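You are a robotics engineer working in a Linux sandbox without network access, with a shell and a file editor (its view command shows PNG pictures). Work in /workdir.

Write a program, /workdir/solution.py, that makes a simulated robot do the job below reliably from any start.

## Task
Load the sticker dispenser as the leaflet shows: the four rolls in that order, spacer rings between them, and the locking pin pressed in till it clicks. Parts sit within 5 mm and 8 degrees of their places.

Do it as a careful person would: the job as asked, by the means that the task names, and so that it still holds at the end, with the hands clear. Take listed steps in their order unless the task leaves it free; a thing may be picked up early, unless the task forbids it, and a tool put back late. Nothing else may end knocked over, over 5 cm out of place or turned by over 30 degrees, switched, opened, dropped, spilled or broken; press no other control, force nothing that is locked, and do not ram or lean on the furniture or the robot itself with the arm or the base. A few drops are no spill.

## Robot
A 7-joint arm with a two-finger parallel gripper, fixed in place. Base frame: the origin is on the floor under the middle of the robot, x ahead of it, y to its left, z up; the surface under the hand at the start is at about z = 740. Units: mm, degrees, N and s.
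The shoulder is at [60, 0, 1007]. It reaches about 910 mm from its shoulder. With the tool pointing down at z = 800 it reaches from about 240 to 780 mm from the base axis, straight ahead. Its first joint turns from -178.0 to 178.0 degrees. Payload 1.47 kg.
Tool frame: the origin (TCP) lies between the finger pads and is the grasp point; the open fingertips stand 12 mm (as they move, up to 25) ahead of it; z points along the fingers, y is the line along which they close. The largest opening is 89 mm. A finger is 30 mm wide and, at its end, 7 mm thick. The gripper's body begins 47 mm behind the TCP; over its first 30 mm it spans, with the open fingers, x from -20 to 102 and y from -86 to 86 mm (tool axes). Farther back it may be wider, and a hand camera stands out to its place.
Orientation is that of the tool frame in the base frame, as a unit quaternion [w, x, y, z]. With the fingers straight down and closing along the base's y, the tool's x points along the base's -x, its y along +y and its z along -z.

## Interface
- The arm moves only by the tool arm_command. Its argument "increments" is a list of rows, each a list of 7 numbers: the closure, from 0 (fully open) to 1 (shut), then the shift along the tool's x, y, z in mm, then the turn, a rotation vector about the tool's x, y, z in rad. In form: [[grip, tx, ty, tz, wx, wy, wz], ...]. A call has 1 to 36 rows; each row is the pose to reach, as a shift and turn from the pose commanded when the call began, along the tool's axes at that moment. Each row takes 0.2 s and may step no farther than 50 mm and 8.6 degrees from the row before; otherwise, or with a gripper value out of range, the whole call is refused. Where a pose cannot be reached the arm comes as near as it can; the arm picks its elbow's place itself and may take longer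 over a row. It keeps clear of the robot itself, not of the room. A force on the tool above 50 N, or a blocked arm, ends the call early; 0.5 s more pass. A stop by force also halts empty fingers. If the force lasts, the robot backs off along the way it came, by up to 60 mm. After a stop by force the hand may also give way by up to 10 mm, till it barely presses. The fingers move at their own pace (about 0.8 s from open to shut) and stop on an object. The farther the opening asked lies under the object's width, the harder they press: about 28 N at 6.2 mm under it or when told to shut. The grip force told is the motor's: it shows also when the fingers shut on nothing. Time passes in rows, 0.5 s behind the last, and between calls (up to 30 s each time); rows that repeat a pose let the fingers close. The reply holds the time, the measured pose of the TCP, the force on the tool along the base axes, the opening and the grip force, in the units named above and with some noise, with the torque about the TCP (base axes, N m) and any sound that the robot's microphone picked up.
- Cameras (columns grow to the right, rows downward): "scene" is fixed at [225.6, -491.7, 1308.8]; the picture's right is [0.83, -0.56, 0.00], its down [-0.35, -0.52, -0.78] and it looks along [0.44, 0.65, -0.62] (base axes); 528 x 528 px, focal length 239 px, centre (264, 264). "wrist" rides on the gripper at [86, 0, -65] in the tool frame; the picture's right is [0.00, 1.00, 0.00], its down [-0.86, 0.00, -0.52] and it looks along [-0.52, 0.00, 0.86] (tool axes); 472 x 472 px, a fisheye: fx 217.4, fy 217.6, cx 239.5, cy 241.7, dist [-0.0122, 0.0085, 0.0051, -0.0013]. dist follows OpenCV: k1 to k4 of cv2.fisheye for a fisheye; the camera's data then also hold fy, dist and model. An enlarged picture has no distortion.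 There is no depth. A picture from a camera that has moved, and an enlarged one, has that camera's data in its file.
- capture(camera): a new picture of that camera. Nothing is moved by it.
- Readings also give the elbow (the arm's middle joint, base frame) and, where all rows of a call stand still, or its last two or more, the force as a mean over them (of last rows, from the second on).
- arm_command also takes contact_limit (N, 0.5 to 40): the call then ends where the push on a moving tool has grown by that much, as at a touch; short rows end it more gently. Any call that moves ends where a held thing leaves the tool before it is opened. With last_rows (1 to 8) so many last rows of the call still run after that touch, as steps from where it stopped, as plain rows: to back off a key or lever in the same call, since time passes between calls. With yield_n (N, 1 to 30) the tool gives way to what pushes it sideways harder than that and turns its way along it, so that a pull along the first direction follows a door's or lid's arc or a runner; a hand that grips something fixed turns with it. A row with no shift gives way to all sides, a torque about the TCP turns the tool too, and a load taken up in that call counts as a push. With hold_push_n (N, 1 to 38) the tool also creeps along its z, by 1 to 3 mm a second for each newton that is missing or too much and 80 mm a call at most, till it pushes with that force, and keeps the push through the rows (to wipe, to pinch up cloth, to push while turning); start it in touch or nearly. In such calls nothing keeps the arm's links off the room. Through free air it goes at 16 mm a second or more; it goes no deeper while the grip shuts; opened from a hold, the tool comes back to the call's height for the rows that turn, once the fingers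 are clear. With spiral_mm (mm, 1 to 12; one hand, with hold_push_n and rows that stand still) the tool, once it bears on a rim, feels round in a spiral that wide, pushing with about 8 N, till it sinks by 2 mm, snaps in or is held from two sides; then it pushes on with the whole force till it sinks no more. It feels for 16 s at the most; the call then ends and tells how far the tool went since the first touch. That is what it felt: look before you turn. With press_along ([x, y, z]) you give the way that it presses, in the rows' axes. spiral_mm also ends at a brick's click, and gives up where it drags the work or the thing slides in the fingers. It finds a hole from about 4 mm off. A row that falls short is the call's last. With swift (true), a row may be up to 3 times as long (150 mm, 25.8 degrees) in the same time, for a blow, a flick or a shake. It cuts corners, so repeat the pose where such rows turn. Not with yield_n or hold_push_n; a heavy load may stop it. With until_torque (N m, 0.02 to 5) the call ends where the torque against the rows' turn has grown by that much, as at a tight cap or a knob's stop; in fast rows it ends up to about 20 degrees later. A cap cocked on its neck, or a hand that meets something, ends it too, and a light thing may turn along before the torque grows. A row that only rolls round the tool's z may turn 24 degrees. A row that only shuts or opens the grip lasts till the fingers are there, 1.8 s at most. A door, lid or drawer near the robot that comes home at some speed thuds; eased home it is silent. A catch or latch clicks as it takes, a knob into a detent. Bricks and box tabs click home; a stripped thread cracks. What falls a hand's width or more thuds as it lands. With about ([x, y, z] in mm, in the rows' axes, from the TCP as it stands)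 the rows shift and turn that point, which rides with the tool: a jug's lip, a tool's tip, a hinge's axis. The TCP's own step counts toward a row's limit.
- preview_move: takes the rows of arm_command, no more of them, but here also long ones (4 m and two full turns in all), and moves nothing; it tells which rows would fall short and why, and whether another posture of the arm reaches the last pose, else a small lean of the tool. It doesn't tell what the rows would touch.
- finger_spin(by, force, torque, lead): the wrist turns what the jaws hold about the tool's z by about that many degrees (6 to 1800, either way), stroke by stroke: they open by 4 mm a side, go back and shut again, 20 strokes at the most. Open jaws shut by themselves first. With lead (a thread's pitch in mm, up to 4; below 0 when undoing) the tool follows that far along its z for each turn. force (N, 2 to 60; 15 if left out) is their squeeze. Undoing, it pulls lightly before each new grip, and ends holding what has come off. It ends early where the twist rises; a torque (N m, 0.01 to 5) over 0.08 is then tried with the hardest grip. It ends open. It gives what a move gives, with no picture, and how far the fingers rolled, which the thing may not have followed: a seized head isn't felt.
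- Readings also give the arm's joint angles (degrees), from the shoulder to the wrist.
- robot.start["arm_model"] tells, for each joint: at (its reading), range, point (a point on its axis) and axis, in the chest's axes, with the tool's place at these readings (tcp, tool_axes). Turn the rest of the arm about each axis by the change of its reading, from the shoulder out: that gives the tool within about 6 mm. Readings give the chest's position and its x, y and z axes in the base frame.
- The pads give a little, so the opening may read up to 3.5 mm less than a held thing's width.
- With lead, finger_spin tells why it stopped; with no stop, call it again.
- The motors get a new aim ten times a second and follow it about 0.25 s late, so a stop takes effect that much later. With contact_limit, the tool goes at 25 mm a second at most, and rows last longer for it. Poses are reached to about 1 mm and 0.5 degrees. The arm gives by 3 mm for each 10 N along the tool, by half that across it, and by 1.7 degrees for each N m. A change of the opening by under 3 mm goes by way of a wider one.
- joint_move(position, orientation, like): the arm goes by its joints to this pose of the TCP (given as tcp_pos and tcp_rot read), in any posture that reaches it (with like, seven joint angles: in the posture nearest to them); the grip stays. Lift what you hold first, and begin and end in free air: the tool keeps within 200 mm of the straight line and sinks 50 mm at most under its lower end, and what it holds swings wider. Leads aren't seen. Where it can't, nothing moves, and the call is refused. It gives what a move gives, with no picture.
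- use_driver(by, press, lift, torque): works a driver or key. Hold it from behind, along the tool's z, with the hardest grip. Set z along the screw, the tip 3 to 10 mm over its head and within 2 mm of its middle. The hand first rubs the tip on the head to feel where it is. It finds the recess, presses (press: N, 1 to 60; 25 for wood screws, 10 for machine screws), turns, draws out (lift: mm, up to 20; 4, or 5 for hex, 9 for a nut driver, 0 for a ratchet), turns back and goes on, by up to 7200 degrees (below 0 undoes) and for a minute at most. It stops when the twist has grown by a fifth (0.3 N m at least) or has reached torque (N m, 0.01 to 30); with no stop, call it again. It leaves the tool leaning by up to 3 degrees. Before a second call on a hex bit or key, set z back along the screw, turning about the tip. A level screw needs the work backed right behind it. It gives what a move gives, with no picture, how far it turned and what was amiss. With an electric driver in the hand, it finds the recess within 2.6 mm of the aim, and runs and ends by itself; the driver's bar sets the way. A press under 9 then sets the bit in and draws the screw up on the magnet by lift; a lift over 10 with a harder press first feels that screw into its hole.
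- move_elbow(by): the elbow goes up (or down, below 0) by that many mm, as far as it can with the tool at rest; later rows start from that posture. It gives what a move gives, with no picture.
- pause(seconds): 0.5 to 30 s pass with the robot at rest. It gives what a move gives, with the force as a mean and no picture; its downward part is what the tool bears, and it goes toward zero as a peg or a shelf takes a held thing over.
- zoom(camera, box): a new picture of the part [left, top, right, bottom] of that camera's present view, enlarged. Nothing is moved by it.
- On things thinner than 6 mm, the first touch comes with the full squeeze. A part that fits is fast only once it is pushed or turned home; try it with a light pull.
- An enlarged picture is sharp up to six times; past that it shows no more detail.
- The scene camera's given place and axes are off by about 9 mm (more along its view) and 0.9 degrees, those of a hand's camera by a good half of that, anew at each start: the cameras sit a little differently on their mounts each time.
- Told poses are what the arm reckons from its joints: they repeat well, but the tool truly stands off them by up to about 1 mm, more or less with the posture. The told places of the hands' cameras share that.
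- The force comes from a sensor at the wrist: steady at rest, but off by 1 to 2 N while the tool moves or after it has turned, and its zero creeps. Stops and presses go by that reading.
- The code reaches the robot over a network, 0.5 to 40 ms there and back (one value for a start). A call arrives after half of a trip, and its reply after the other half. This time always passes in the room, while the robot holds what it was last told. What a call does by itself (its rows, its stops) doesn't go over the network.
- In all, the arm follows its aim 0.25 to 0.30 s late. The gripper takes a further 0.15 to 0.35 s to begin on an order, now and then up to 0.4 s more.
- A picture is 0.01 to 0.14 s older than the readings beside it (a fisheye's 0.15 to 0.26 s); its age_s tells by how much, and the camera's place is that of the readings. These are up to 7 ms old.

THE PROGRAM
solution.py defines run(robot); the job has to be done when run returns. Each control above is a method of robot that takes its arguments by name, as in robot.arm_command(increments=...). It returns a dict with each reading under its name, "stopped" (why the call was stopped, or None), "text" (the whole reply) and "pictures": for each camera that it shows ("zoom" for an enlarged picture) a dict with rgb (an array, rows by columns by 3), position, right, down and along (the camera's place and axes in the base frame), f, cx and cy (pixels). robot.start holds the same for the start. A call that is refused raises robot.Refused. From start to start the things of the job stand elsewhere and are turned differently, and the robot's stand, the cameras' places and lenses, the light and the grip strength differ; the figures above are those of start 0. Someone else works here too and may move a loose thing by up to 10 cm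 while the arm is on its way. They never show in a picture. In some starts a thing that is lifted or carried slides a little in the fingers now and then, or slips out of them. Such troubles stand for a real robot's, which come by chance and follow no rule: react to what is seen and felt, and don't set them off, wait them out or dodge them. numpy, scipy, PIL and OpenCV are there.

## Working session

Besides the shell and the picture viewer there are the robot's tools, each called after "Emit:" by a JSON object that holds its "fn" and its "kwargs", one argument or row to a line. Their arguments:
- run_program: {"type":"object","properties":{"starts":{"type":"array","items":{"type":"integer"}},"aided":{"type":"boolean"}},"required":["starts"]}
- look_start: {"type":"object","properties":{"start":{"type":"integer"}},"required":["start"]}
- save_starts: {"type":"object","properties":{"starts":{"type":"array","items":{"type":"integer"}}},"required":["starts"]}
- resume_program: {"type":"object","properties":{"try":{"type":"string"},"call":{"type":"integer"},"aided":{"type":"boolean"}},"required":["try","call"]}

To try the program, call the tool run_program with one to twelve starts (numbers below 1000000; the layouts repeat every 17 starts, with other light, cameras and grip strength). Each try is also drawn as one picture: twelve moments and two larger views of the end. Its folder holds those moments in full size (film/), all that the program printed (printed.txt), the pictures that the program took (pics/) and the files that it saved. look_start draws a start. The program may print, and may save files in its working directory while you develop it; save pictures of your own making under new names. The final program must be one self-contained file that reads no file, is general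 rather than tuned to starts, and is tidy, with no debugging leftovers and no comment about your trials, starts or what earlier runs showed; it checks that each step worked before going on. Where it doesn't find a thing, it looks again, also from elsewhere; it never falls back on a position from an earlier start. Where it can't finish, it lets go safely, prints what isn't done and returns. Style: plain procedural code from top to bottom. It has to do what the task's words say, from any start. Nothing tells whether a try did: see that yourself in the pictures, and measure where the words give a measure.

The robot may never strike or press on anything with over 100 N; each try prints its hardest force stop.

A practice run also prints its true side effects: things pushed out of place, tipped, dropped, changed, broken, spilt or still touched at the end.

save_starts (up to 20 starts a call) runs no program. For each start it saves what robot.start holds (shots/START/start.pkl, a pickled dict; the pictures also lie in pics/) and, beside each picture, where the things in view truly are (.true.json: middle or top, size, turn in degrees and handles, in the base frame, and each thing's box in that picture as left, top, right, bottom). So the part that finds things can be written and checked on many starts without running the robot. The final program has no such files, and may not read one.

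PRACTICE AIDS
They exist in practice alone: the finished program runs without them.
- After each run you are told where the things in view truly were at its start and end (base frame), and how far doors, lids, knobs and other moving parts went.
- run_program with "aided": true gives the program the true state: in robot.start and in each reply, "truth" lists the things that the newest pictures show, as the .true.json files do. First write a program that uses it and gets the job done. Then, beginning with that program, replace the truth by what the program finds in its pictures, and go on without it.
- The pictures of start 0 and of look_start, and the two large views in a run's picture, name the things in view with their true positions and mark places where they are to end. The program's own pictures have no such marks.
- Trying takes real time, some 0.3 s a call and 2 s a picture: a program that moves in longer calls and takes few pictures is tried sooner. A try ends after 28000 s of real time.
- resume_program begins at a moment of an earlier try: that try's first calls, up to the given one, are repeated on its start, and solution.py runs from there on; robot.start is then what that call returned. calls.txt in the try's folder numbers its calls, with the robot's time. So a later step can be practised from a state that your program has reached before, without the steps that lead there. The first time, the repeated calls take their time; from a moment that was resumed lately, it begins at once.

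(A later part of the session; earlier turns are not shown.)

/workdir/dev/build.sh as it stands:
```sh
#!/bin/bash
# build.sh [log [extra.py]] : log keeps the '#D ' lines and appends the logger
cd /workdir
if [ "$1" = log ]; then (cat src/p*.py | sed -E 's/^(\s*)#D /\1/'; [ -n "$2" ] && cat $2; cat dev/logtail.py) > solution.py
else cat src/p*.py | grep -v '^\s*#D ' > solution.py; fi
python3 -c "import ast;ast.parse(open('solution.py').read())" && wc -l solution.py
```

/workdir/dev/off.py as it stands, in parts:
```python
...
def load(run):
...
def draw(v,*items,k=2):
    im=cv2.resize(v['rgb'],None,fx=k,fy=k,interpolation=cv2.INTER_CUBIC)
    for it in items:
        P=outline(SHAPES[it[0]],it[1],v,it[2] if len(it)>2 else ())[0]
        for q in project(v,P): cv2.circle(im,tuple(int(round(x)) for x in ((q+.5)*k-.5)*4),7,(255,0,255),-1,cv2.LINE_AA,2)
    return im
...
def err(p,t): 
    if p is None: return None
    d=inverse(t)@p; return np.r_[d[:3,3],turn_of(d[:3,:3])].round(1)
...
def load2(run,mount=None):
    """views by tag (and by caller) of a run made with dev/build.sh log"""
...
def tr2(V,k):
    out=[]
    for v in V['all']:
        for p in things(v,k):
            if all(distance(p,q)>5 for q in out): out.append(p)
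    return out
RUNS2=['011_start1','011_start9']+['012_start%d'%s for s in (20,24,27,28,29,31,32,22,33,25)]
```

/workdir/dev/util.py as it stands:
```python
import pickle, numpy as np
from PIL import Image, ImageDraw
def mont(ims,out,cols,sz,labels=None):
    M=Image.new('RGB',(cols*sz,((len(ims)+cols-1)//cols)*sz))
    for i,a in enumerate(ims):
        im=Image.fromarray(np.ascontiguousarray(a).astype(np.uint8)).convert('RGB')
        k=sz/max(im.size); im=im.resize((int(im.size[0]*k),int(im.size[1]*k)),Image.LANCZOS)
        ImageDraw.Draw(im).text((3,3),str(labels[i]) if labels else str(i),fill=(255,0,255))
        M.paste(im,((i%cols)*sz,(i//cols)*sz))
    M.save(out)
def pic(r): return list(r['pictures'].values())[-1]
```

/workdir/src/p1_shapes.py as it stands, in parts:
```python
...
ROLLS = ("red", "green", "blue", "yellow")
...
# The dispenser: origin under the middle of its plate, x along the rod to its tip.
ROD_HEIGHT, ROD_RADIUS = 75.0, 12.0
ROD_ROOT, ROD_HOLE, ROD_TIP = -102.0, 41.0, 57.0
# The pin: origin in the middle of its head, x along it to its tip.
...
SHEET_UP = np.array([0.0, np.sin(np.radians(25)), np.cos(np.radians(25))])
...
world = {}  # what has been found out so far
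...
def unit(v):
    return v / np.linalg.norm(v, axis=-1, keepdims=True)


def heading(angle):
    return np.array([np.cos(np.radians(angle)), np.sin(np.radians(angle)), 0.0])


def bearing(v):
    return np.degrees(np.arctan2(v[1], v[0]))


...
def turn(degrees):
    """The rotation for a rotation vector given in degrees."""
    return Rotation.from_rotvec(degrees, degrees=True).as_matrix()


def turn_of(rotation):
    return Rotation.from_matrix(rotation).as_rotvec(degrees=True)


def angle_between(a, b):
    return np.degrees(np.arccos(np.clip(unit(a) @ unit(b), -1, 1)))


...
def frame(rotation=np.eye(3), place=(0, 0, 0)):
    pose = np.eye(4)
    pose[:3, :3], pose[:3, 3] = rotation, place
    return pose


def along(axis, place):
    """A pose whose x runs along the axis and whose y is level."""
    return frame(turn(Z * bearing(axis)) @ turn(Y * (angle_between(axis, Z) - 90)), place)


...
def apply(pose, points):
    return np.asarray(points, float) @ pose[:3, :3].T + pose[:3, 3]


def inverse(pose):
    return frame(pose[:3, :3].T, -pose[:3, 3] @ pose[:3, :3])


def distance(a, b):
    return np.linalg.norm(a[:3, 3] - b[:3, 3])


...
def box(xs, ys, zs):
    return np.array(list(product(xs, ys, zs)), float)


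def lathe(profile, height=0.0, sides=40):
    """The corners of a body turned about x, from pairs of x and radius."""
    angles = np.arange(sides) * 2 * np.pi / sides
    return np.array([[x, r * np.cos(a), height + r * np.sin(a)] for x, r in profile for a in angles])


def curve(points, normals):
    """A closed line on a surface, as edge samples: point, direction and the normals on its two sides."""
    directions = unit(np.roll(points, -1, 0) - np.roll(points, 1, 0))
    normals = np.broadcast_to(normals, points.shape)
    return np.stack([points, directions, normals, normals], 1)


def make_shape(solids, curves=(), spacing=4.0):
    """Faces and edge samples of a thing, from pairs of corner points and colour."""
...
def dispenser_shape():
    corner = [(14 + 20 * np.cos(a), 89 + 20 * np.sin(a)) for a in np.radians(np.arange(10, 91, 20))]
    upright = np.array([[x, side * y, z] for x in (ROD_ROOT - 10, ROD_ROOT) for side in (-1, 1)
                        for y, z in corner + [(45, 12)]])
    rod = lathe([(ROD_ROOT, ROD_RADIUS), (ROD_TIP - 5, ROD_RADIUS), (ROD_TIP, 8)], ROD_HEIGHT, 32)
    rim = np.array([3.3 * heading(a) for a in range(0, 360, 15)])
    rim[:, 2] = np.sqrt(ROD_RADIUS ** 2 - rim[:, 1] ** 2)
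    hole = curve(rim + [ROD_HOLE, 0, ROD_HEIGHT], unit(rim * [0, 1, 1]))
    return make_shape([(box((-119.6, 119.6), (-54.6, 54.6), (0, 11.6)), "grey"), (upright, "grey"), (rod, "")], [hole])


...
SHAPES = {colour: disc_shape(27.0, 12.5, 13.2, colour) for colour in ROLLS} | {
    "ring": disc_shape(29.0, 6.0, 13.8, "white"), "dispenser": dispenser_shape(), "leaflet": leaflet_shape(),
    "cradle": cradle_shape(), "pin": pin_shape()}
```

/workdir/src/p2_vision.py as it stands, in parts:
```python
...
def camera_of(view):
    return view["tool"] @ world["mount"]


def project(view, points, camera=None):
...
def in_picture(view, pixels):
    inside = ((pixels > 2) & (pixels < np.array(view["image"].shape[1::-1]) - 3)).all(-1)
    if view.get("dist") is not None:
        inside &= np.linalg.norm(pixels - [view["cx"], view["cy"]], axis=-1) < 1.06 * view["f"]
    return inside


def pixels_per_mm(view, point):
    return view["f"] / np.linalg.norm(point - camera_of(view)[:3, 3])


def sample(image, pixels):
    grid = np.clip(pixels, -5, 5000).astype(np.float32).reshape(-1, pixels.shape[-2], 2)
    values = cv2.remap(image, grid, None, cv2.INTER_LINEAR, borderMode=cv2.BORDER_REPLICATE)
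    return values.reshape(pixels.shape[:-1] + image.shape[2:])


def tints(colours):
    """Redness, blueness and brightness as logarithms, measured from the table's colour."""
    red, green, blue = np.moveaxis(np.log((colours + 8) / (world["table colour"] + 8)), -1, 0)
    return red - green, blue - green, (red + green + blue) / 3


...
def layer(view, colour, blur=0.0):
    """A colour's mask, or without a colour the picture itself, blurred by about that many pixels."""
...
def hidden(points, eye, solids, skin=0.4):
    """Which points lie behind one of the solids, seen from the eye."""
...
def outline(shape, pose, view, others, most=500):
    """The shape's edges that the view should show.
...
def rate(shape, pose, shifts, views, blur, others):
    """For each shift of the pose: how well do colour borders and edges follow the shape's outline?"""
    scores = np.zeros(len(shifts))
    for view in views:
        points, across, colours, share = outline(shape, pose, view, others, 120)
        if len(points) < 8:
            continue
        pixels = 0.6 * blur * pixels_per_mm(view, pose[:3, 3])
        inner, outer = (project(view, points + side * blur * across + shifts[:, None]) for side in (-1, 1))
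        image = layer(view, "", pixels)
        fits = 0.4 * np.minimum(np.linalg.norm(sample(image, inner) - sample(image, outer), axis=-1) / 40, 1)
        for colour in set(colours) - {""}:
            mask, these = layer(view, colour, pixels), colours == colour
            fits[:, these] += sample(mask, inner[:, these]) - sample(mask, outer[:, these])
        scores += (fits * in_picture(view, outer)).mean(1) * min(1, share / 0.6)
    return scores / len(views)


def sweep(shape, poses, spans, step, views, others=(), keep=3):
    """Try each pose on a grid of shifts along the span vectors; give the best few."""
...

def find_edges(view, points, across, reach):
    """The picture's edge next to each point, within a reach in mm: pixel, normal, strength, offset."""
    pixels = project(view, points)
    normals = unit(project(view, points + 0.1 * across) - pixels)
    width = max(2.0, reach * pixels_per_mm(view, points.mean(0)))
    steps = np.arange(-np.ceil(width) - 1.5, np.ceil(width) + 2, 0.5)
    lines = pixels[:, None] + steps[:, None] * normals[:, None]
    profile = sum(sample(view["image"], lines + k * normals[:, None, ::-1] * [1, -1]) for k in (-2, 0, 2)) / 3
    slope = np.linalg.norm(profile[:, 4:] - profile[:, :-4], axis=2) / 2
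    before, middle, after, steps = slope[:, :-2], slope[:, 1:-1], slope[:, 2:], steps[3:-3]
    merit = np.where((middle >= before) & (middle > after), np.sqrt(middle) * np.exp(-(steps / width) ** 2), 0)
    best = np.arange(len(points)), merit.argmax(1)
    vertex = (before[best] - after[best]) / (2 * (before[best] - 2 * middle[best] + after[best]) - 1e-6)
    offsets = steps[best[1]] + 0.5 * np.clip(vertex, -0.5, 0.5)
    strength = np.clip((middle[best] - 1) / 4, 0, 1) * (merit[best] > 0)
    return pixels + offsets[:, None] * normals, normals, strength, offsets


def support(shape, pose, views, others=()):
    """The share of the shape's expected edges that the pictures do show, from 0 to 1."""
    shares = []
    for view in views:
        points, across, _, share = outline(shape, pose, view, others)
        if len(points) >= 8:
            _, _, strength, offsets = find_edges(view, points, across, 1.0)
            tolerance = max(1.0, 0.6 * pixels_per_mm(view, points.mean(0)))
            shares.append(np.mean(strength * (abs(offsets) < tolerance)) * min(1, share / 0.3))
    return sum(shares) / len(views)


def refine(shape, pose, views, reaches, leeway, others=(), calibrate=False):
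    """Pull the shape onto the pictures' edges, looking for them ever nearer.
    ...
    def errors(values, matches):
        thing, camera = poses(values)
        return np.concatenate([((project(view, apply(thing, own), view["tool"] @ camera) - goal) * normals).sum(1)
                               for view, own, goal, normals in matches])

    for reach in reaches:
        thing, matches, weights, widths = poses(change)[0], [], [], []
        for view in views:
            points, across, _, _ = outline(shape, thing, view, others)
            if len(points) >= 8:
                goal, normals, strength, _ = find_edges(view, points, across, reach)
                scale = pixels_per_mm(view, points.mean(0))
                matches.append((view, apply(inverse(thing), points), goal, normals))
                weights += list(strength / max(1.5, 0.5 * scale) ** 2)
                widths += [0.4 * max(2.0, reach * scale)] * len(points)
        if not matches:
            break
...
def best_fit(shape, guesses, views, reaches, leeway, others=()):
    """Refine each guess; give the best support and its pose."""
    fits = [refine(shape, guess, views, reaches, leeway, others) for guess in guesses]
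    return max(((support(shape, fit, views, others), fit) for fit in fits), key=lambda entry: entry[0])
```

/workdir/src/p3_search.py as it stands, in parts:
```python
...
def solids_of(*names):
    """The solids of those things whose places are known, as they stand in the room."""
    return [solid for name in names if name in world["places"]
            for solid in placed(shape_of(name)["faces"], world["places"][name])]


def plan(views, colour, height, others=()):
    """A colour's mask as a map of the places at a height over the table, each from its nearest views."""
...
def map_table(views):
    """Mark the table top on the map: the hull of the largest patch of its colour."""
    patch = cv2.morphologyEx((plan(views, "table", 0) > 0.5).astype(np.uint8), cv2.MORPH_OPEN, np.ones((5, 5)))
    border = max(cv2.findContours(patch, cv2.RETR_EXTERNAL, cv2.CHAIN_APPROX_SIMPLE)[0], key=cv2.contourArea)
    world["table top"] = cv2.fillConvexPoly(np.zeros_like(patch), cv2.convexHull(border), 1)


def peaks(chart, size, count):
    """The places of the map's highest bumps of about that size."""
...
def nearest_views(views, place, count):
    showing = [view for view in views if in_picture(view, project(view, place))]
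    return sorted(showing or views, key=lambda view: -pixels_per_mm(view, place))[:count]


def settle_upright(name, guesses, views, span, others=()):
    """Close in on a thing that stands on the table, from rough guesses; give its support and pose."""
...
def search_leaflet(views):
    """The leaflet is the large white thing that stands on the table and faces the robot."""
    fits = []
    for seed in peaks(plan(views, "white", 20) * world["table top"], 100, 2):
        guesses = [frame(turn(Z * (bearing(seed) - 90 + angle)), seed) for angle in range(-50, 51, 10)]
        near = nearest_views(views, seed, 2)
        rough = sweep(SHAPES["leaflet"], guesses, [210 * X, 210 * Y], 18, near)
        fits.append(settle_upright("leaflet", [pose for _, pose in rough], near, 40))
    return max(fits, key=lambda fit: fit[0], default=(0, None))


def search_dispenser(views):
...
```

View /tmp/m.png

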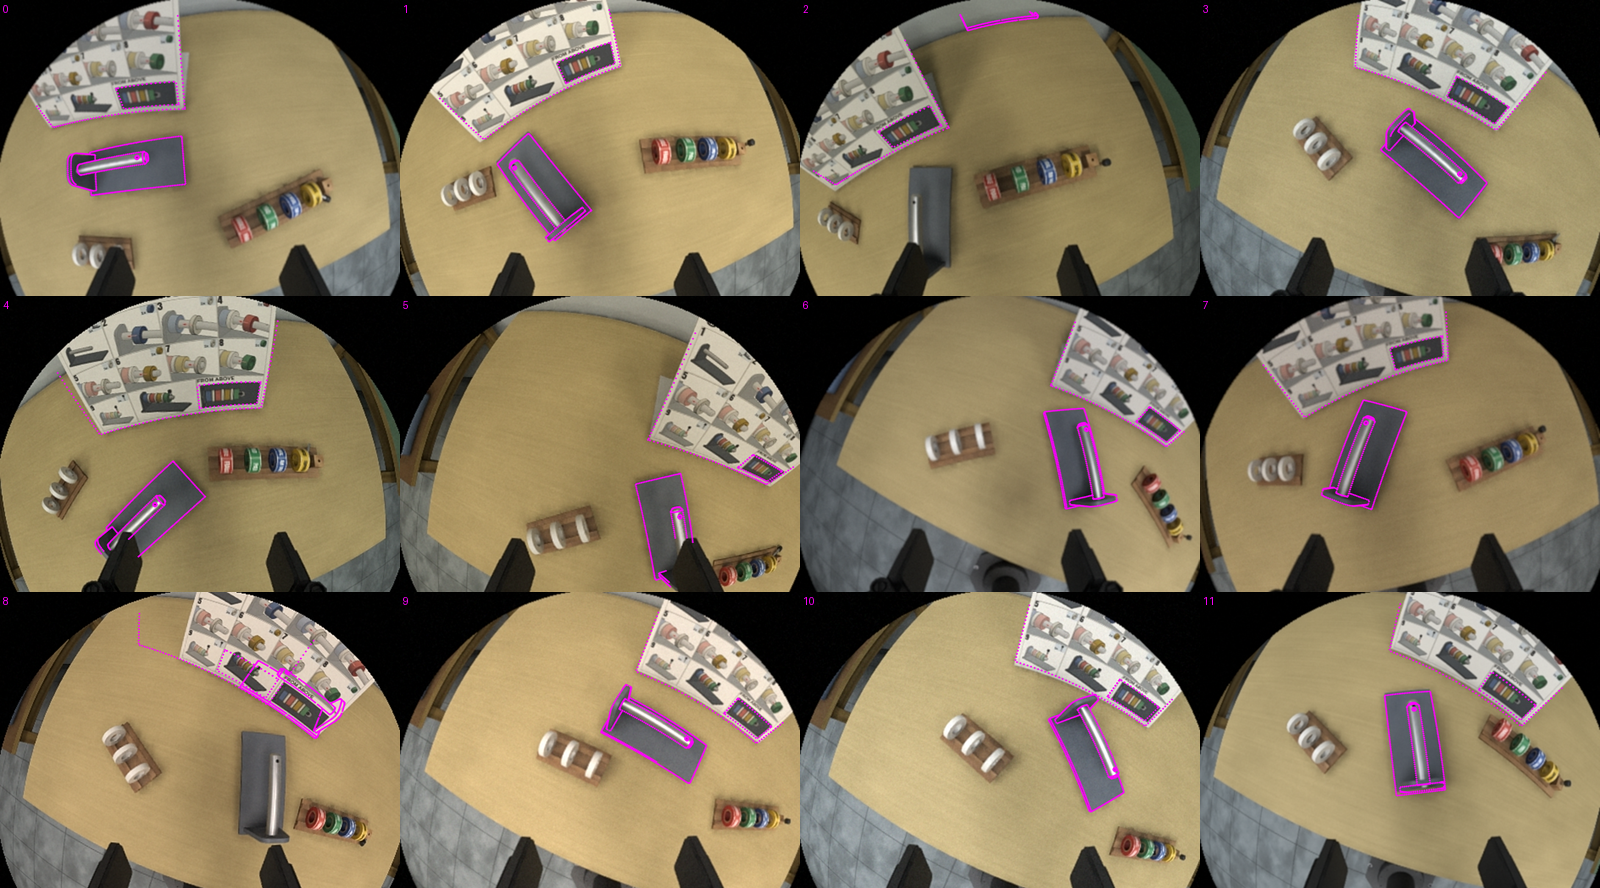

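```bash
cd /workdir; python3 - <<'E'
s=open('/workdir/src/p3_search.py').read()
s=s.replace('''        fits.append(settle_upright("leaflet", [pose for _, pose in rough], near, 40))
''','''        pose = settle_upright("leaflet", [pose for _, pose in rough], near, 40)[1]
        slid = sweep(SHAPES["leaflet"], [pose], [300 * pose[:3, 0]], 4, near)[0][1]
        fits.append(settle_upright("leaflet", [slid], near, 20))
''')
open('/workdir/src/p3_search.py','w').write(s)
s=open('/workdir/src/p2_vision.py').read()
s=s.replace("min(1, share / 0.3)","min(1, share / 0.6)")
open('/workdir/src/p2_vision.py','w').write(s)
E
cat > /tmp/a.py <<'E'
exec(open('/workdir/dev/off.py').read())
M={}
for run in RUNS2:
    V=load2(run); S=V['survey']; map_table(S)
    sc,p=search_leaflet(S); world['places']['leaflet']=p
    sd,d=search_dispenser(S); T=tr2(V,'dispenser')[0]; t0=time.time()
    d=refine(SHAPES['dispenser'],d,V['cal'],(10,7,5,3,2,1.5,1,1),(10,10,1,0,0,3),calibrate=True); t1=time.time()
    p=refine(SHAPES['leaflet'],frame(p[:3,:3],p[:3,3]*[1,1,0]+740*Z),S+V['leaf'],(10,7,5,3,2),(10,10,.5,5,5,3))
    print(run,'leaf %.2f'%sc,'disp %.2f'%sd,err(d,T),'sup %.2f'%support(SHAPES['dispenser'],d,V['cal']),'mount',err(world['mount'],world['told mount']),'%.1f'%(t1-t0),'leaflean',turn_of(turn(-Z*bearing(p[:3,0]))@p[:3,:3]).round(1),p[2,3].round(1),'%.2f'%support(SHAPES['leaflet'],p,V['leaf']))
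    M[run]=(world['mount'],d,p)
pickle.dump(M,open('/workdir/dev/mounts.pkl','wb'))
E
python3 /tmp/a.py
```

```text
011_start1 leaf 0.52 disp 0.49 [-0.1 -1.2  2.1  0.   0.   0.6] sup 0.71 mount [-3.4  1.7 12.5  0.2  0.1  0.3] 0.1 leaflean [-0.4  0.2  0. ] 740.5 0.88
011_start9 leaf 0.53 disp 0.54 [ 0.2  1.3  1.6  0.   0.  -0.5] sup 0.68 mount [-3.2 -3.6  9.3 -0.1  0.7 -0.1] 0.2 leaflean [-0.2 -1.2 -0. ] 740.1 0.60
012_start20 leaf 0.67 disp 0.48 [-6.6  3.9  3.7  0.   0.   1.2] sup 0.40 mount [ 0.  -1.4 -1.9 -0.5  0.8 -1.3] 0.1 leaflean [-1.2  0.3  0. ] 740.3 0.90
012_start24 leaf 0.72 disp 0.66 [ 0.4  1.1 -0.8  0.   0.   0.1] sup 0.74 mount [ 2.1  2.7  1.3  0.4  0.1 -0.1] 0.1 leaflean [-1.5  0.8  0. ] 740.1 0.93
012_start27 leaf 0.79 disp 0.77 [ 0.8  0.2 -1.7  0.   0.   0.6] sup 0.73 mount [-1.5  3.  -4.7  0.5 -0.1 -0.7] 0.2 leaflean [-2.6 -0.2 -0. ] 740.1 0.88
012_start28 leaf 0.59 disp 0.55 [2.3 0.1 2.  0.  0.  0.1] sup 0.73 mount [ 0.5  1.1  7.3  0.2 -0.5  0.5] 0.1 leaflean [-0.7 -1.  -0. ] 740.4 0.60
012_start29 leaf 0.81 disp 0.67 [ 0.6  1.2 -1.   0.   0.  -0.3] sup 0.67 mount [ 5.6  4.9 -2.3  0.3 -0.5  0.1] 0.1 leaflean [ 1.3 -0.3  0. ] 740.0 0.81
012_start31 leaf 0.68 disp 0.70 [ 1.6  1.1  0.2  0.   0.  -0. ] sup 0.65 mount [ 0.1  4.5  5.7  0.5 -0.  -0.1] 0.1 leaflean [ 1.2  0.3 -0. ] 740.2 0.70
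012_start32 leaf 0.52 disp 0.66 [-2.7  5.5  1.3  0.   0.   0.3] sup 0.55 mount [ 0.  -1.1  0.6  0.3  0.4 -0.2] 0.1 leaflean [-0.8 -1.2 -0. ] 739.8 0.92
012_start22 leaf 0.58 disp 0.56 [ 0.4 -0.1  0.6  0.   0.   0.4] sup 0.80 mount [-3.9  0.5  2.7  0.7 -0.1 -0.1] 0.2 leaflean [-0.1  0.1  0. ] 740.2 0.81
012_start33 leaf 0.51 disp 0.63 [-0.6 -1.7  4.6  0.   0.  -1. ] sup 0.62 mount [-0.8 -2.7  5.2  0.3  0.3 -0. ] 0.1 leaflean [-0.3 -2.  -0. ] 740.2 0.91
012_start25 leaf 0.56 disp 0.63 [-3.1  0.5  1.2  0.   0.  -0.3] sup 0.48 mount [-7.1 -2.8  2.  -0.1  0.1  0.5] 0.2 leaflean [-1.6  0.1  0. ] 740.3 0.90
```

```bash
cd /workdir; cat > /tmp/a.py <<'E'
exec(open('/workdir/dev/off.py').read())
M=pickle.load(open('/workdir/dev/mounts.pkl','rb')); ims=[]
for run in ('012_start20','012_start22'):
    V=load2(run,M[run][0]); ims+=[draw(v,('dispenser',M[run][1])) for v in V['cal'][:3]]
mont(ims,'/tmp/m.png',3,560)
E
python3 /tmp/a.py
```

```text
(no output)
```

View /tmp/m.png

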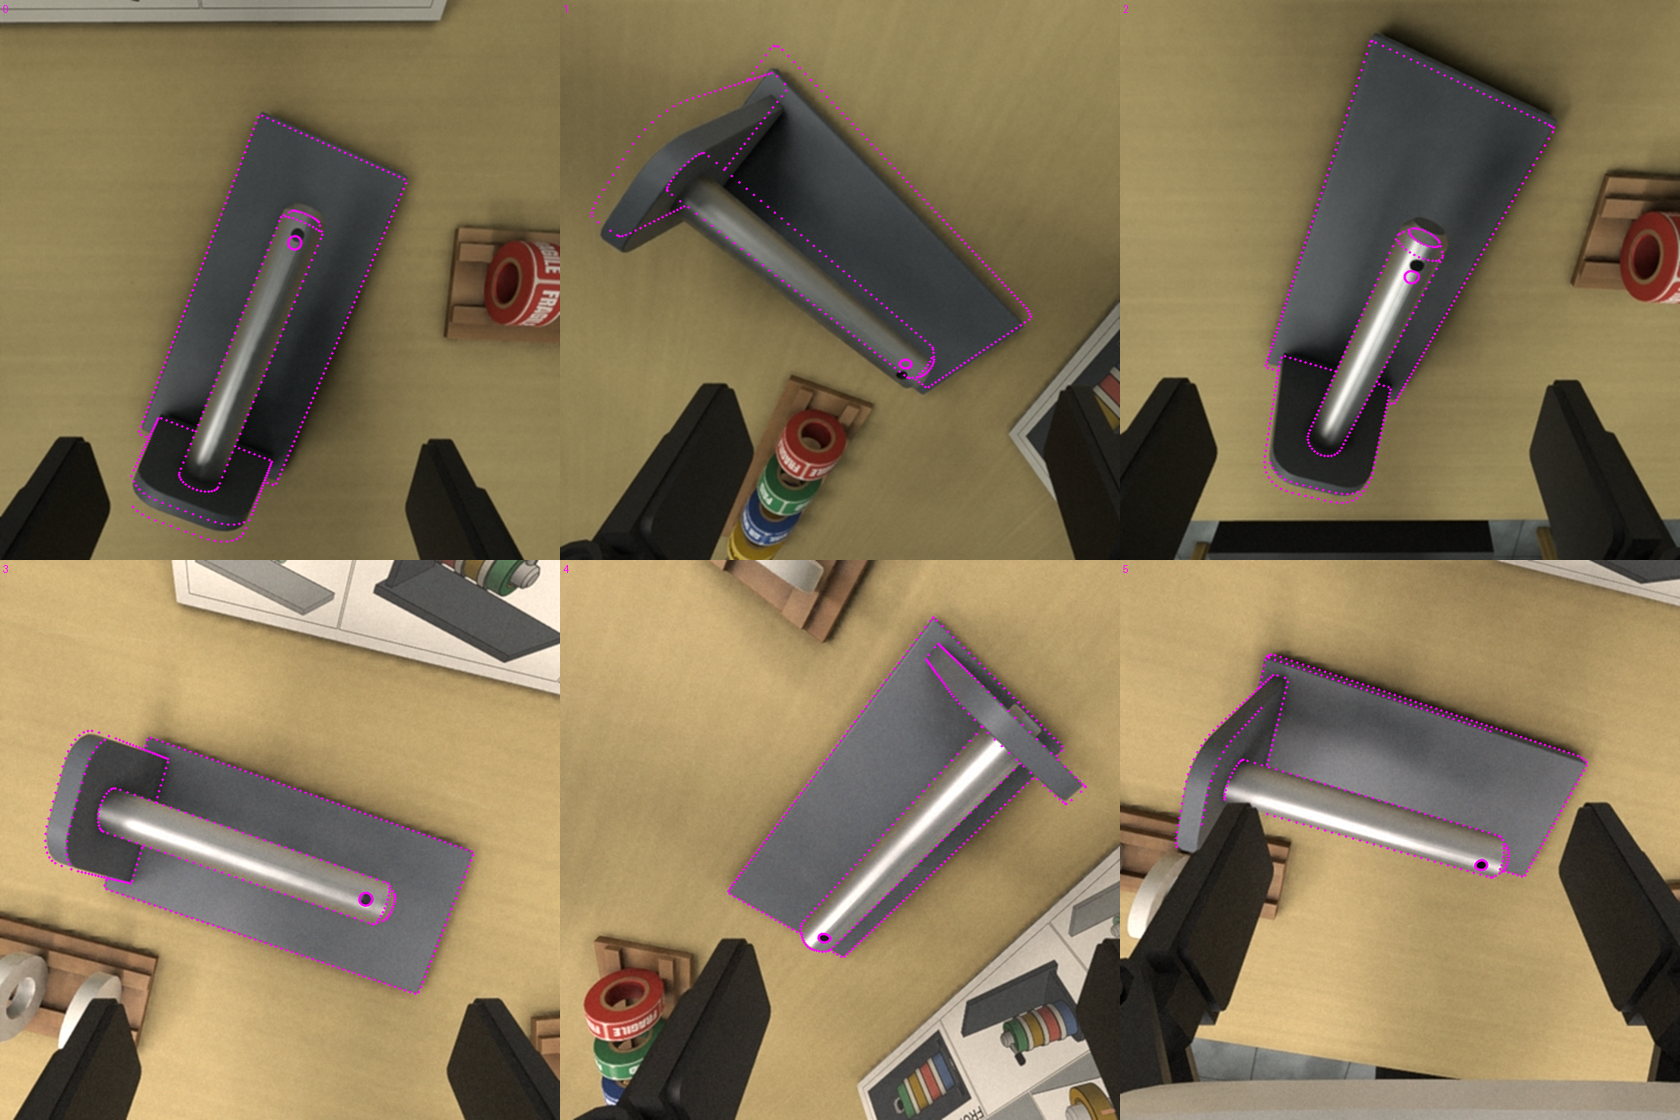

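```bash
cd /workdir; python3 - <<'E'
s=open('/workdir/src/p2_vision.py').read()
a=s.index('def find_edges'); b=s.index('def support')
s=s[:a]+'''def find_edges(view, points, across, colours, reach):
    """The picture's edge next to each point, within a reach in mm: pixel, normal, strength, offset."""
    pixels = project(view, points)
    normals = unit(project(view, points + 0.1 * across) - pixels)
    width = max(2.0, reach * pixels_per_mm(view, points.mean(0)))
    steps = np.arange(-np.ceil(width) - 1.5, np.ceil(width) + 2, 0.5)
    lines = pixels[:, None] + steps[:, None] * normals[:, None]
    profile = sum(sample(view["image"], lines + k * normals[:, None, ::-1] * [1, -1]) for k in (-2, 0, 2)) / 3
    slope = np.linalg.norm(profile[:, 4:] - profile[:, :-4], axis=2) / 2
    before, middle, after, steps = slope[:, :-2], slope[:, 1:-1], slope[:, 2:], steps[3:-3]
    merit = np.where((middle >= before) & (middle > after), middle ** 0.7 * np.exp(-(steps / width) ** 2), 0)
    for colour in set(colours) - {""}:
        these = colours == colour
        inner, outer = (sample(layer(view, colour), lines[these, 3:-3] + k * normals[these, None]) for k in (-3, 3))
        merit[these] *= 0.25 + np.clip(inner - outer, -0.2, 1)
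    best = np.arange(len(points)), merit.argmax(1)
    vertex = (before[best] - after[best]) / (2 * (before[best] - 2 * middle[best] + after[best]) - 1e-6)
    offsets = steps[best[1]] + 0.5 * np.clip(vertex, -0.5, 0.5)
    strength = np.clip((middle[best] - 1) / 4, 0, 1) * (merit[best] > 0)
    return pixels + offsets[:, None] * normals, normals, strength, offsets


'''+s[b:]
s=s.replace('''        points, across, _, share = outline(shape, pose, view, others)
        if len(points) >= 8:
            _, _, strength, offsets = find_edges(view, points, across, 1.0)''','''        points, across, colours, share = outline(shape, pose, view, others)
        if len(points) >= 8:
            _, _, strength, offsets = find_edges(view, points, across, colours, 1.0)''')
s=s.replace('''points, across, _, _ = outline(shape, thing, view, others)''','''points, across, colours, _ = outline(shape, thing, view, others)''').replace("find_edges(view, points, across, reach)\n","find_edges(view, points, across, colours, reach)\n")
open('/workdir/src/p2_vision.py','w').write(s)
E
cat > /tmp/a.py <<'E'
exec(open('/workdir/dev/off.py').read())
M={}
for run in RUNS2:
    V=load2(run); S=V['survey']; map_table(S)
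    sc,p=search_leaflet(S); world['places']['leaflet']=p
    sd,d=search_dispenser(S); T=tr2(V,'dispenser')[0]; t0=time.time()
    d[2,3]=740
    d=refine(SHAPES['dispenser'],d,V['cal'],(25,18,12,8,5,3,2,1.5,1,1),(10,10,1,0,0,3),calibrate=True); t1=time.time()
    p=refine(SHAPES['leaflet'],frame(p[:3,:3],p[:3,3]*[1,1,0]+740*Z),S+V['leaf'],(10,7,5,3,2),(10,10,.5,5,5,3))
    print(run,'leaf %.2f'%sc,'disp %.2f'%sd,err(d,T),'sup %.2f'%support(SHAPES['dispenser'],d,V['cal']),'mount',err(world['mount'],world['told mount']),'%.1f'%(t1-t0),'leaflean',turn_of(turn(-Z*bearing(p[:3,0]))@p[:3,:3]).round(1),p[2,3].round(1),'%.2f'%support(SHAPES['leaflet'],p,V['leaf']))
    M[run]=(world['mount'],d,p)
pickle.dump(M,open('/workdir/dev/mounts.pkl','wb'))
E
python3 /tmp/a.py
```

```text
011_start1 leaf 0.52 disp 0.57 [ 0.1 -1.1  0.5  0.   0.   0.2] sup 0.72 mount [-3.   1.4 14.   0.2  0.   0.7] 0.3 leaflean [-0.4  0.6  0. ] 740.2 0.89
011_start9 leaf 0.54 disp 0.53 [ 0.4  1.1  0.   0.   0.  -0.4] sup 0.71 mount [-2.7 -4.4 11.1 -0.1  0.6 -0.3] 0.3 leaflean [ 0.2 -0.2  0. ] 740.2 0.60
012_start20 leaf 0.67 disp 0.48 [ 1.5 -0.4  0.5  0.   0.   0.6] sup 0.65 mount [ 5.8 -0.1 -1.9  0.2  0.6 -0.7] 0.3 leaflean [-0.9  0.1  0. ] 740.4 0.87
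012_start24 leaf 0.73 disp 0.66 [ 0.2  1.1 -0.2  0.   0.  -0. ] sup 0.73 mount [ 2.2  3.1  0.5  0.4  0.1 -0. ] 0.3 leaflean [-1.4  0.6  0. ] 740.1 0.90
012_start27 leaf 0.79 disp 0.76 [ 0.6  0.2 -0.7  0.   0.   0.6] sup 0.74 mount [-1.3  3.5 -5.7  0.5 -0.1 -0.6] 0.3 leaflean [-1.8 -0.3 -0. ] 740.1 0.88
012_start28 leaf 0.60 disp 0.60 [ 2.4 -0.   1.   0.   0.   0.2] sup 0.72 mount [ 0.6  0.5  8.4  0.1 -0.5  0.3] 0.3 leaflean [-1.1 -0.8 -0. ] 740.3 0.60
012_start29 leaf 0.81 disp 0.67 [ 0.5  1.3  0.1  0.   0.  -0.3] sup 0.68 mount [ 5.3  5.3 -3.6  0.3 -0.4  0.2] 0.3 leaflean [ 1.3 -0.2  0. ] 740.1 0.85
012_start31 leaf 0.68 disp 0.70 [ 1.7  1.1 -0.6  0.   0.   0.1] sup 0.67 mount [-0.   4.3  6.6  0.5  0.  -0.2] 0.3 leaflean [ 0.7  0.5 -0. ] 740.1 0.71
012_start32 leaf 0.54 disp 0.62 [1.1 0.6 0.2 0.  0.  0.1] sup 0.77 mount [ 4.1 -5.8 -0.2  0.2  0.4 -0. ] 0.3 leaflean [-1.6  0.7  0. ] 740.1 0.94
012_start22 leaf 0.54 disp 0.57 [ 0.5  0.  -0.2  0.   0.   0.4] sup 0.79 mount [-4.  -0.   3.6  0.6 -0.1 -0.1] 0.2 leaflean [-0.5  0.2  0. ] 740.1 0.83
012_start33 leaf 0.48 disp 0.63 [-0.1 -0.5 -1.   0.   0.  -0.2] sup 0.67 mount [-0.4 -4.4 10.9  0.4  0.3 -0.7] 0.3 leaflean [ 0.8  0.3 -0. ] 740.2 0.87
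012_start25 leaf 0.57 disp 0.63 [ 1.4  0.7  0.8  0.   0.  -0.2] sup 0.71 mount [-7.5 -1.8  0.8  0.1  0.1  0.3] 0.3 leaflean [ 0.5 -1.   0. ] 740.1 0.82
```

```bash
cd /workdir; cat > dev/refit.py <<'E'
exec(open('/workdir/dev/off.py').read())
from scipy.spatial import cKDTree
def refit(build,par,items,rounds=5,reach=(2,1.5,1,1,1),fixed=()):
    """items: [view,pose,mount,others]; each view has its own free pose"""
    keys=[k for k in par if k not in fixed]
    for it in range(rounds):
        sh=build(par); tree=cKDTree(np.c_[sh['edges'][:,0],3*abs(sh['edges'][:,1])]); D=[]
        for k in keys:
            s2=build(par|{k:par[k]+.05}); E2=s2['edges']; j=cKDTree(np.c_[E2[:,0],3*abs(E2[:,1])]).query(tree.data)[1]
            d=E2[j,0]-sh['edges'][:,0]; d-=E2[j,1]*(d*E2[j,1]).sum(1)[:,None]; d/=.05; d[np.linalg.norm(d,axis=1)>2]=0; D.append(d)
        D=np.array(D); H=np.eye(len(keys))*1e-1; g=np.zeros(len(keys)); t3=cKDTree(sh['edges'][:,0]); res=[]
        for item in items:
            v,pose,world['mount'],oth,world['table colour']=item
            pose=item[1]=refine(sh,pose,[v],(reach[it],),(3,3,3,1,1,1),oth)
            P,A,C,_=outline(sh,pose,v,oth,2000); goal,N,st,off=find_edges(v,P,A,C,reach[it]); sc=pixels_per_mm(v,P.mean(0))
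            idx=t3.query(apply(inverse(pose),P))[1]; px=project(v,P)
            dirs=[D[k][idx]@pose[:3,:3].T for k in range(len(keys))]+[np.broadcast_to(e,P.shape) for e in np.eye(3)]+[np.cross(e,P-pose[:3,3])/57 for e in np.eye(3)]
            J=np.column_stack([((project(v,P+.01*d)-px)*N).sum(1)/.01 for d in dirs])/sc; r=off/sc
            w=st/(1+(r/(.4*reach[it]))**2)**2; Hh=J.T@(J*w[:,None]); gg=J.T@(w*r); n=len(keys)
            B=Hh[:n,n:]@np.linalg.inv(Hh[n:,n:]+np.eye(6)*.01); H+=Hh[:n,:n]-B@Hh[n:,:n]; g+=gg[:n]-B@gg[n:]; res+=list(r[st>.5])
        st=np.linalg.solve(H,g); par={**par,**{k:par[k]+s for k,s in zip(keys,st)}}
        print('mad %.3f'%np.median(np.abs(res)),{k:round(float(v),2) for k,v in par.items()})
    return par
E
cat > /tmp/a.py <<'E'
exec(open('/workdir/dev/refit.py').read())
M=pickle.load(open('/workdir/dev/mounts.pkl','rb')); items=[]
for run in RUNS2:
    V=load2(run,M[run][0]); items+=[[v,M[run][1],M[run][0],(),world['table colour']] for v in V['cal']]
def build(p):
    corner=[(p['w']-p['cr']+p['cr']*np.cos(a),p['top']-p['cr']+p['cr']*np.sin(a)) for a in np.radians(np.arange(10,91,20))]
    up=np.array([[x,s*y,z] for x in (p['back'],p['root']) for s in(-1,1) for y,z in corner+[(p['wb'],p['t'])]])
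    rod=lathe([(p['root'],p['r']),(p['ch'],p['r']),(p['tip'],p['rt'])],p['h'],32)
    rim=np.array([p['hr']*heading(a) for a in range(0,360,15)]); rim[:,2]=np.sqrt(p['r']**2-rim[:,1]**2)
    hole=curve(rim+[p['hole'],0,p['h']],unit(rim*[0,1,1]))
    return make_shape([(box((-p['L'],p['L']),(-p['W'],p['W']),(0,p['t'])),'grey'),(up,'grey'),(rod,'')],[hole])
par=dict(L=120,W=55,t=12,w=34,cr=20,top=109,wb=45,back=-112,root=-102,r=12,ch=52,tip=57,rt=8,h=75,hole=41,hr=3.3)
par=refit(build,par,items,7,(3,2,1.5,1,1,1,1),fixed=('L',))
sh=build(par); SHAPES['d2']=sh; ims=[]
for i in (45,46,47,25,27,28):
    world['mount']=items[i][2]; ims.append(draw(items[i][0],('d2',items[i][1])))
mont(ims,'/tmp/m.png',3,560)
E
python3 /tmp/a.py
```

```text
mad 0.258 {'L': 120.0, 'W': 54.87, 't': 11.04, 'w': 32.73, 'cr': 19.78, 'top': 108.0, 'wb': 44.85, 'back': -111.93, 'root': -102.33, 'r': 12.07, 'ch': 53.02, 'tip': 58.07, 'rt': 7.75, 'h': 73.48, 'hole': 41.95, 'hr': 3.12}
mad 0.154 {'L': 120.0, 'W': 54.81, 't': 11.08, 'w': 32.67, 'cr': 19.79, 'top': 107.78, 'wb': 44.75, 'back': -111.96, 'root': -102.47, 'r': 12.08, 'ch': 53.15, 'tip': 58.22, 'rt': 7.74, 'h': 73.45, 'hole': 42.08, 'hr': 3.1}
mad 0.135 {'L': 120.0, 'W': 54.79, 't': 11.14, 'w': 32.68, 'cr': 19.8, 'top': 107.71, 'wb': 44.73, 'back': -111.98, 'root': -102.52, 'r': 12.08, 'ch': 53.15, 'tip': 58.22, 'rt': 7.76, 'h': 73.5, 'hole': 42.08, 'hr': 3.1}
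mad 0.128 {'L': 120.0, 'W': 54.79, 't': 11.16, 'w': 32.68, 'cr': 19.81, 'top': 107.67, 'wb': 44.71, 'back': -111.98, 'root': -102.54, 'r': 12.09, 'ch': 53.14, 'tip': 58.21, 'rt': 7.78, 'h': 73.53, 'hole': 42.07, 'hr': 3.1}
mad 0.127 {'L': 120.0, 'W': 54.79, 't': 11.16, 'w': 32.68, 'cr': 19.81, 'top': 107.65, 'wb': 44.7, 'back': -111.98, 'root': -102.54, 'r': 12.09, 'ch': 53.14, 'tip': 58.21, 'rt': 7.78, 'h': 73.54, 'hole': 42.07, 'hr': 3.1}
mad 0.126 {'L': 120.0, 'W': 54.79, 't': 11.17, 'w': 32.68, 'cr': 19.81, 'top': 107.64, 'wb': 44.7, 'back': -111.98, 'root': -102.55, 'r': 12.09, 'ch': 53.13, 'tip': 58.2, 'rt': 7.79, 'h': 73.56, 'hole': 42.06, 'hr': 3.1}
mad 0.127 {'L': 120.0, 'W': 54.79, 't': 11.18, 'w': 32.68, 'cr': 19.82, 'top': 107.64, 'wb': 44.7, 'back': -111.98, 'root': -102.55, 'r': 12.09, 'ch': 53.13, 'tip': 58.2, 'rt': 7.79, 'h': 73.57, 'hole': 42.06, 'hr': 3.1}
```

```bash
cd /workdir; python3 - <<'E'
s=open('/workdir/src/p1_shapes.py').read()
s=s.replace("ROD_HEIGHT, ROD_RADIUS = 75.0, 12.0","ROD_HEIGHT, ROD_RADIUS = 74.7, 12.0").replace("= -102.0, 41.0, 57.0","= -102.2, 41.9, 58.0")
s=s.replace("(14 + 20 * np.cos(a), 89 + 20 * np.sin(a))","(12.7 + 20 * np.cos(a), 88.7 + 20 * np.sin(a))").replace("(ROD_ROOT - 10, ROD_ROOT)","(ROD_ROOT - 9.5, ROD_ROOT)").replace("[(45, 12)]","[(44.6, 12)]")
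s=s.replace("(ROD_TIP, 8)]","(ROD_TIP, 7.8)]").replace("3.3 * heading(a)","3.1 * heading(a)").replace("(0, 11.6)), \"grey\")","(0.8, 12)), \"grey\")")
open('/workdir/src/p1_shapes.py','w').write(s)
E
cat > /tmp/a.py <<'E'
exec(open('/workdir/dev/off.py').read())
M=pickle.load(open('/workdir/dev/mounts.pkl','rb'))
for run in RUNS2:
    V=load2(run); T=tr2(V,'dispenser')[0]; d=M[run][1]; d[2,3]=740
    d=refine(SHAPES['dispenser'],d,V['cal'],(25,18,12,8,5,3,2,1.5,1,1),(10,10,.3,0,0,3),calibrate=True)
    each=[err(refine(SHAPES['dispenser'],d,[v],(2,1.5,1),(3,3,3,0,0,1)),d)[:3] for v in V['cal']]
    print(run,err(d,T),'sup %.2f'%support(SHAPES['dispenser'],d,V['cal']),'mount',err(world['mount'],world['told mount']),np.abs(each).max(0))
    M[run]=(world['mount'],d,M[run][2])
pickle.dump(M,open('/workdir/dev/mounts.pkl','wb'))
E
python3 /tmp/a.py
```

```text
011_start1 [-0.4 -1.   0.4  0.   0.   0.5] sup 0.89 mount [-2.5  0.4 13.7  0.  -0.1  0.4] [0.3 0.1 0.8]
011_start9 [-0.4  1.   0.1  0.   0.  -0.3] sup 0.87 mount [-3.1 -5.1 11.3 -0.3  0.7 -0.4] [0.3 0.3 0.5]
012_start20 [ 0.6 -0.4  0.3  0.   0.   0.5] sup 0.81 mount [ 5.4 -1.8 -1.5 -0.2  0.7 -0.6] [0.3 0.3 0.7]
012_start24 [-0.   1.1 -0.   0.   0.   0.1] sup 0.89 mount [ 2.   2.3  0.8  0.2  0.2 -0.1] [0.1 0.5 0.6]
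012_start27 [-0.   0.2 -0.2  0.   0.   0.3] sup 0.85 mount [-0.9  2.2 -6.3  0.2 -0.2 -0.5] [0.1 0.4 0.6]
012_start28 [ 1.6 -0.1  0.6  0.   0.   0.3] sup 0.83 mount [ 0.5  0.2  8.9  0.1 -0.4  0.2] [0.8 0.4 0.6]
012_start29 [-0.1  1.3  0.1  0.   0.  -0. ] sup 0.86 mount [ 4.   4.6 -3.7  0.2 -0.  -0.1] [0.2 0.2 0.4]
012_start31 [ 0.8  1.1 -0.1  0.   0.  -0.1] sup 0.82 mount [ 0.   3.6  6.2  0.3  0.  -0. ] [0.3 0.3 0.7]
012_start32 [0.4 0.5 0.1 0.  0.  0.3] sup 0.90 mount [ 3.9 -6.9  0.1  0.   0.4 -0.2] [0.2 0.1 0.4]
012_start22 [ 0.  -0.   0.3  0.   0.   0.4] sup 0.92 mount [-3.5 -0.5  2.7  0.5 -0.2 -0.1] [0.9 0.3 1.2]
012_start33 [-0.7 -0.5 -0.1  0.   0.  -0.3] sup 0.81 mount [-0.3 -5.2 10.2  0.1  0.3 -0.6] [0.2 0.2 0.8]
012_start25 [ 0.7  0.7  0.4  0.   0.  -0.2] sup 0.86 mount [-7.2 -2.7  1.5 -0.1  0.   0.3] [0.2 0.4 0.4]
```

```bash
cd /workdir
cat >> src/p3_search.py <<'E'
def disc_guesses(kind, place):
    """The ways a disc can rest at a place: on its rim, turned any way, or on a face."""
    shape, foot = SHAPES[kind], np.array([place[0], place[1], world["table"] + 6])
    standing = [along(heading(angle), foot + Z * shape["radius"]) for angle in range(0, 180, 12)]
    return standing + [along(Z, foot + Z * shape["half"])]


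def fit_disc(kind, place, span, views, others):
    """Find a disc within a span round a place; give its support and pose."""
    shape = SHAPES[kind]
    rough = sweep(shape, disc_guesses(kind, place), [span * X, span * Y], 3.5, views, others, 4)
    return best_fit(shape, [pose for _, pose in rough], views, (5, 4, 3, 2, 1.5, 1), (5, 5, 5, 6, 6, 6), others)


def search_discs(kind, views):
    """The likely poses of discs of a kind that are not yet on the rod, the likeliest first."""
    shape, others = SHAPES[kind], solids_of("leaflet", "dispenser", *world["loaded"])
    chart = plan(views, shape["colours"][0], 40, others) * world["table top"]
    found = []
    for seed in peaks(chart, 24, 10 if kind == "ring" else 3):
        near = nearest_views(views, seed, 2)
        pose = fit_disc(kind, seed, 20, near, others)[1]
        score = rate(shape, pose, np.zeros((1, 3)), near, 3, others)[0]
        if all(distance(pose, other) > 15 for _, other in found):
            found.append((score, pose))
    return sorted(found, key=lambda entry: -entry[0])


def turn_core_forward(pose, views, others):
    """Point a roll's x out of the face that shows its cardboard core; the other face is plain."""
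    circle = lathe([(0, 1)], sides=24)
    evidence = 0.0
    for view, side in product(views, (-1, 1)):
        eye = camera_of(view)[:3, 3]
        facing = side * pose[:3, 0] @ unit(eye - apply(pose, side * 12.5 * X))
        core, rest = (apply(pose, side * 12.5 * X + radius * circle) for radius in (14.7, 20))
        seen = in_picture(view, project(view, core)) & ~hidden(core, eye, view["hand"] + others)
        if facing > 0.15 and seen.sum() > 5:
            inner, outer = (np.array(tints(sample(view["image"], project(view, ring[seen])))) for ring in (core, rest))
            evidence += side * facing * (np.median(np.linalg.norm((inner - outer)[:2], axis=0)) - 0.1)
            #D dbg('core', side, facing, np.median(np.linalg.norm((inner - outer)[:2], axis=0)))
    return pose if evidence >= 0 else pose @ frame(turn(Z * 180))


def read_order(leaflet, view):
    """The rolls' colours in the leaflet's view from above, from the upright on, and how clear they are."""
    shares = {}
    for slot, colour in product(range(4), ROLLS):
        patch = [(74.5 + 21.7 * slot + x) * X + v * SHEET_UP for x, v in product((-3, 0, 3), range(38, 59, 4))]
        shares[slot, colour] = sample(layer(view, colour), project(view, apply(leaflet, patch))).mean()
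    order = max(permutations(ROLLS), key=lambda order: sum(shares[entry] for entry in enumerate(order)))
    return order, min(shares[entry] for entry in enumerate(order))


E
cat >> dev/off.py <<'E'
def dbg(*a): print(*[round(float(x),2) if isinstance(x,float) else x for x in a])
def derr(p,t):
    d=inverse(t)@p; a=d[:3,0]*np.sign(d[0,0]); return np.r_[d[:3,3],np.degrees(a[1:])].round(1)
E
cat > /tmp/a.py <<'E'
exec(open('/workdir/dev/off.py').read())
M=pickle.load(open('/workdir/dev/mounts.pkl','rb'))
for run in RUNS2:
    V=load2(run,M[run][0]); world['places']={'dispenser':M[run][1],'leaflet':M[run][2]}; world['loaded']=[]; S=V['survey']; map_table(S); t0=time.time()
    print(run,read_order(M[run][2],V['leaf'][0]))
    for k in ROLLS+('ring',):
        F=search_discs(k,S); T=tr2(V,k)
        print('  ',k,[('%.2f'%s,int(min(distance(p,t) for t in T)),int(min(angle_between(p[:3,0],sg*T[0][:3,0]) for sg in(1,-1)))) for s,p in F[:5]],end='')
    print(' %.1f'%(time.time()-t0))
E
python3 /tmp/a.py | sed "s/'//g"
```

```text
011_start1 ((blue, red, yellow, green), np.float32(0.8153555))
   red [(0.57, 4, 2), (0.32, 381, 42)]   green [(0.55, 2, 1), (0.28, 378, 42)]   blue [(0.44, 1, 1), (0.41, 19, 87)]   yellow [(0.53, 3, 4), (0.41, 363, 76), (0.33, 20, 86)]   ring [(0.50, 397, 6), (0.49, 359, 10), (0.38, 374, 79), (0.33, 361, 16), (0.30, 223, 3)] 8.8
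011_start9 ((blue, red, yellow, green), np.float32(0.84868675))
   red [(0.65, 2, 2)]   green [(0.52, 2, 0)]   blue [(0.51, 3, 51), (0.41, 34, 85), (0.37, 12, 89)]   yellow [(0.44, 6, 8), (0.38, 28, 6)]   ring [(0.54, 311, 11), (0.43, 132, 23), (0.43, 199, 40), (0.38, 183, 23), (0.37, 167, 27)] 8.6
012_start20 ((blue, red, yellow, green), np.float32(0.92018795))
   red [(0.66, 1, 1), (0.39, 19, 6)]   green [(0.62, 3, 3), (0.27, 274, 7)]   blue [(0.58, 2, 1)]   yellow [(0.67, 1, 0), (0.21, 379, 13), (0.18, 475, 50)]   ring [(0.62, 437, 49), (0.43, 117, 70), (0.35, 380, 56), (0.33, 160, 45), (0.21, 403, 37)] 8.5
012_start24 ((blue, red, yellow, green), np.float32(0.8772831))
   red [(0.37, 3, 2)]   green [(0.57, 2, 2), (0.31, 355, 21)]   blue [(0.62, 3, 1), (0.30, 453, 24)]   yellow [(0.83, 2, 1), (0.21, 537, 73)]   ring [(0.59, 358, 61), (0.53, 3, 2), (0.48, 4, 2), (0.38, 266, 55), (0.36, 237, 42)] 8.2
012_start27 ((blue, red, yellow, green), np.float32(0.6050678))
   red [(0.72, 4, 2), (0.25, 164, 31)]   green [(0.59, 5, 2), (0.37, 17, 75), (0.18, 170, 47)]   blue [(0.43, 7, 71)]   yellow [(0.53, 4, 1), (0.48, 385, 89), (0.18, 376, 82)]   ring [(0.35, 209, 6), (0.32, 168, 53), (0.19, 452, 42), (0.18, 445, 6), (0.15, 385, 87)] 8.2
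012_start28 ((blue, red, yellow, green), np.float32(0.77901524))
   red [(0.65, 0, 1), (0.39, 18, 19)]   green [(0.74, 3, 2)]   blue [(0.68, 2, 0)]   yellow [(0.74, 2, 4), (0.35, 366, 88), (0.15, 1121, 47)]   ring [(0.30, 310, 50), (0.25, 392, 79), (0.22, 409, 63), (0.20, 858, 66), (0.17, 651, 89)] 7.5
012_start29 ((blue, red, yellow, green), np.float32(0.64527345))
   red [(0.69, 2, 3)]   green [(0.56, 2, 2)]   blue [(0.54, 1, 4)]   yellow [(0.68, 2, 0), (0.46, 370, 72)]   ring [(0.54, 2, 2), (0.46, 436, 9), (0.41, 255, 22), (0.39, 321, 32), (0.35, 286, 7)] 8.4
012_start31 ((blue, red, yellow, green), np.float32(0.66042775))
   red [(0.58, 3, 1)]   green [(0.44, 3, 3)]   blue [(0.39, 4, 1)]   yellow [(0.33, 4, 5), (0.24, 25, 21), (0.15, 1085, 16)]   ring [(0.47, 350, 17), (0.37, 224, 4), (0.33, 147, 41), (0.29, 200, 34), (0.23, 242, 72)] 8.9
012_start32 ((blue, red, yellow, green), np.float32(0.76922536))
   red [(0.70, 1, 1)]   green [(0.66, 1, 0), (0.32, 293, 24)]   blue [(0.66, 4, 1), (0.31, 382, 15)]   yellow [(0.69, 6, 2), (0.48, 1037, 82), (0.21, 502, 48)]   ring [(0.57, 2, 2), (0.57, 2, 2), (0.50, 367, 22), (0.43, 312, 51), (0.40, 288, 40)] 8.9
012_start22 ((blue, red, yellow, green), np.float32(0.78765833))
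   red [(0.68, 1, 0)]   green [(0.64, 2, 1), (0.33, 268, 50)]   blue [(0.56, 3, 1)]   yellow [(0.57, 2, 4), (0.46, 359, 70)]   ring [(0.85, 1, 0), (0.52, 384, 17), (0.45, 293, 14), (0.43, 314, 4), (0.36, 302, 27)] 7.9
012_start33 ((blue, red, yellow, green), np.float32(0.9048545))
   red [(0.72, 1, 1), (0.44, 17, 3), (0.31, 391, 16)]   green [(0.62, 2, 3), (0.30, 390, 5)]   blue [(0.55, 1, 0)]   yellow [(0.60, 3, 1), (0.50, 349, 75)]   ring [(0.82, 1, 0), (0.51, 348, 8), (0.44, 243, 67), (0.34, 282, 80), (0.31, 266, 86)] 8.2
012_start25 ((blue, red, yellow, green), np.float32(0.8794078))
   red [(0.61, 1, 1)]   green [(0.56, 0, 2), (0.38, 25, 86)]   blue [(0.60, 1, 0)]   yellow [(0.69, 2, 3), (0.25, 459, 40)]   ring [(0.52, 4, 2), (0.48, 3, 2), (0.41, 337, 53), (0.38, 361, 41), (0.32, 339, 83)] 8.6
```

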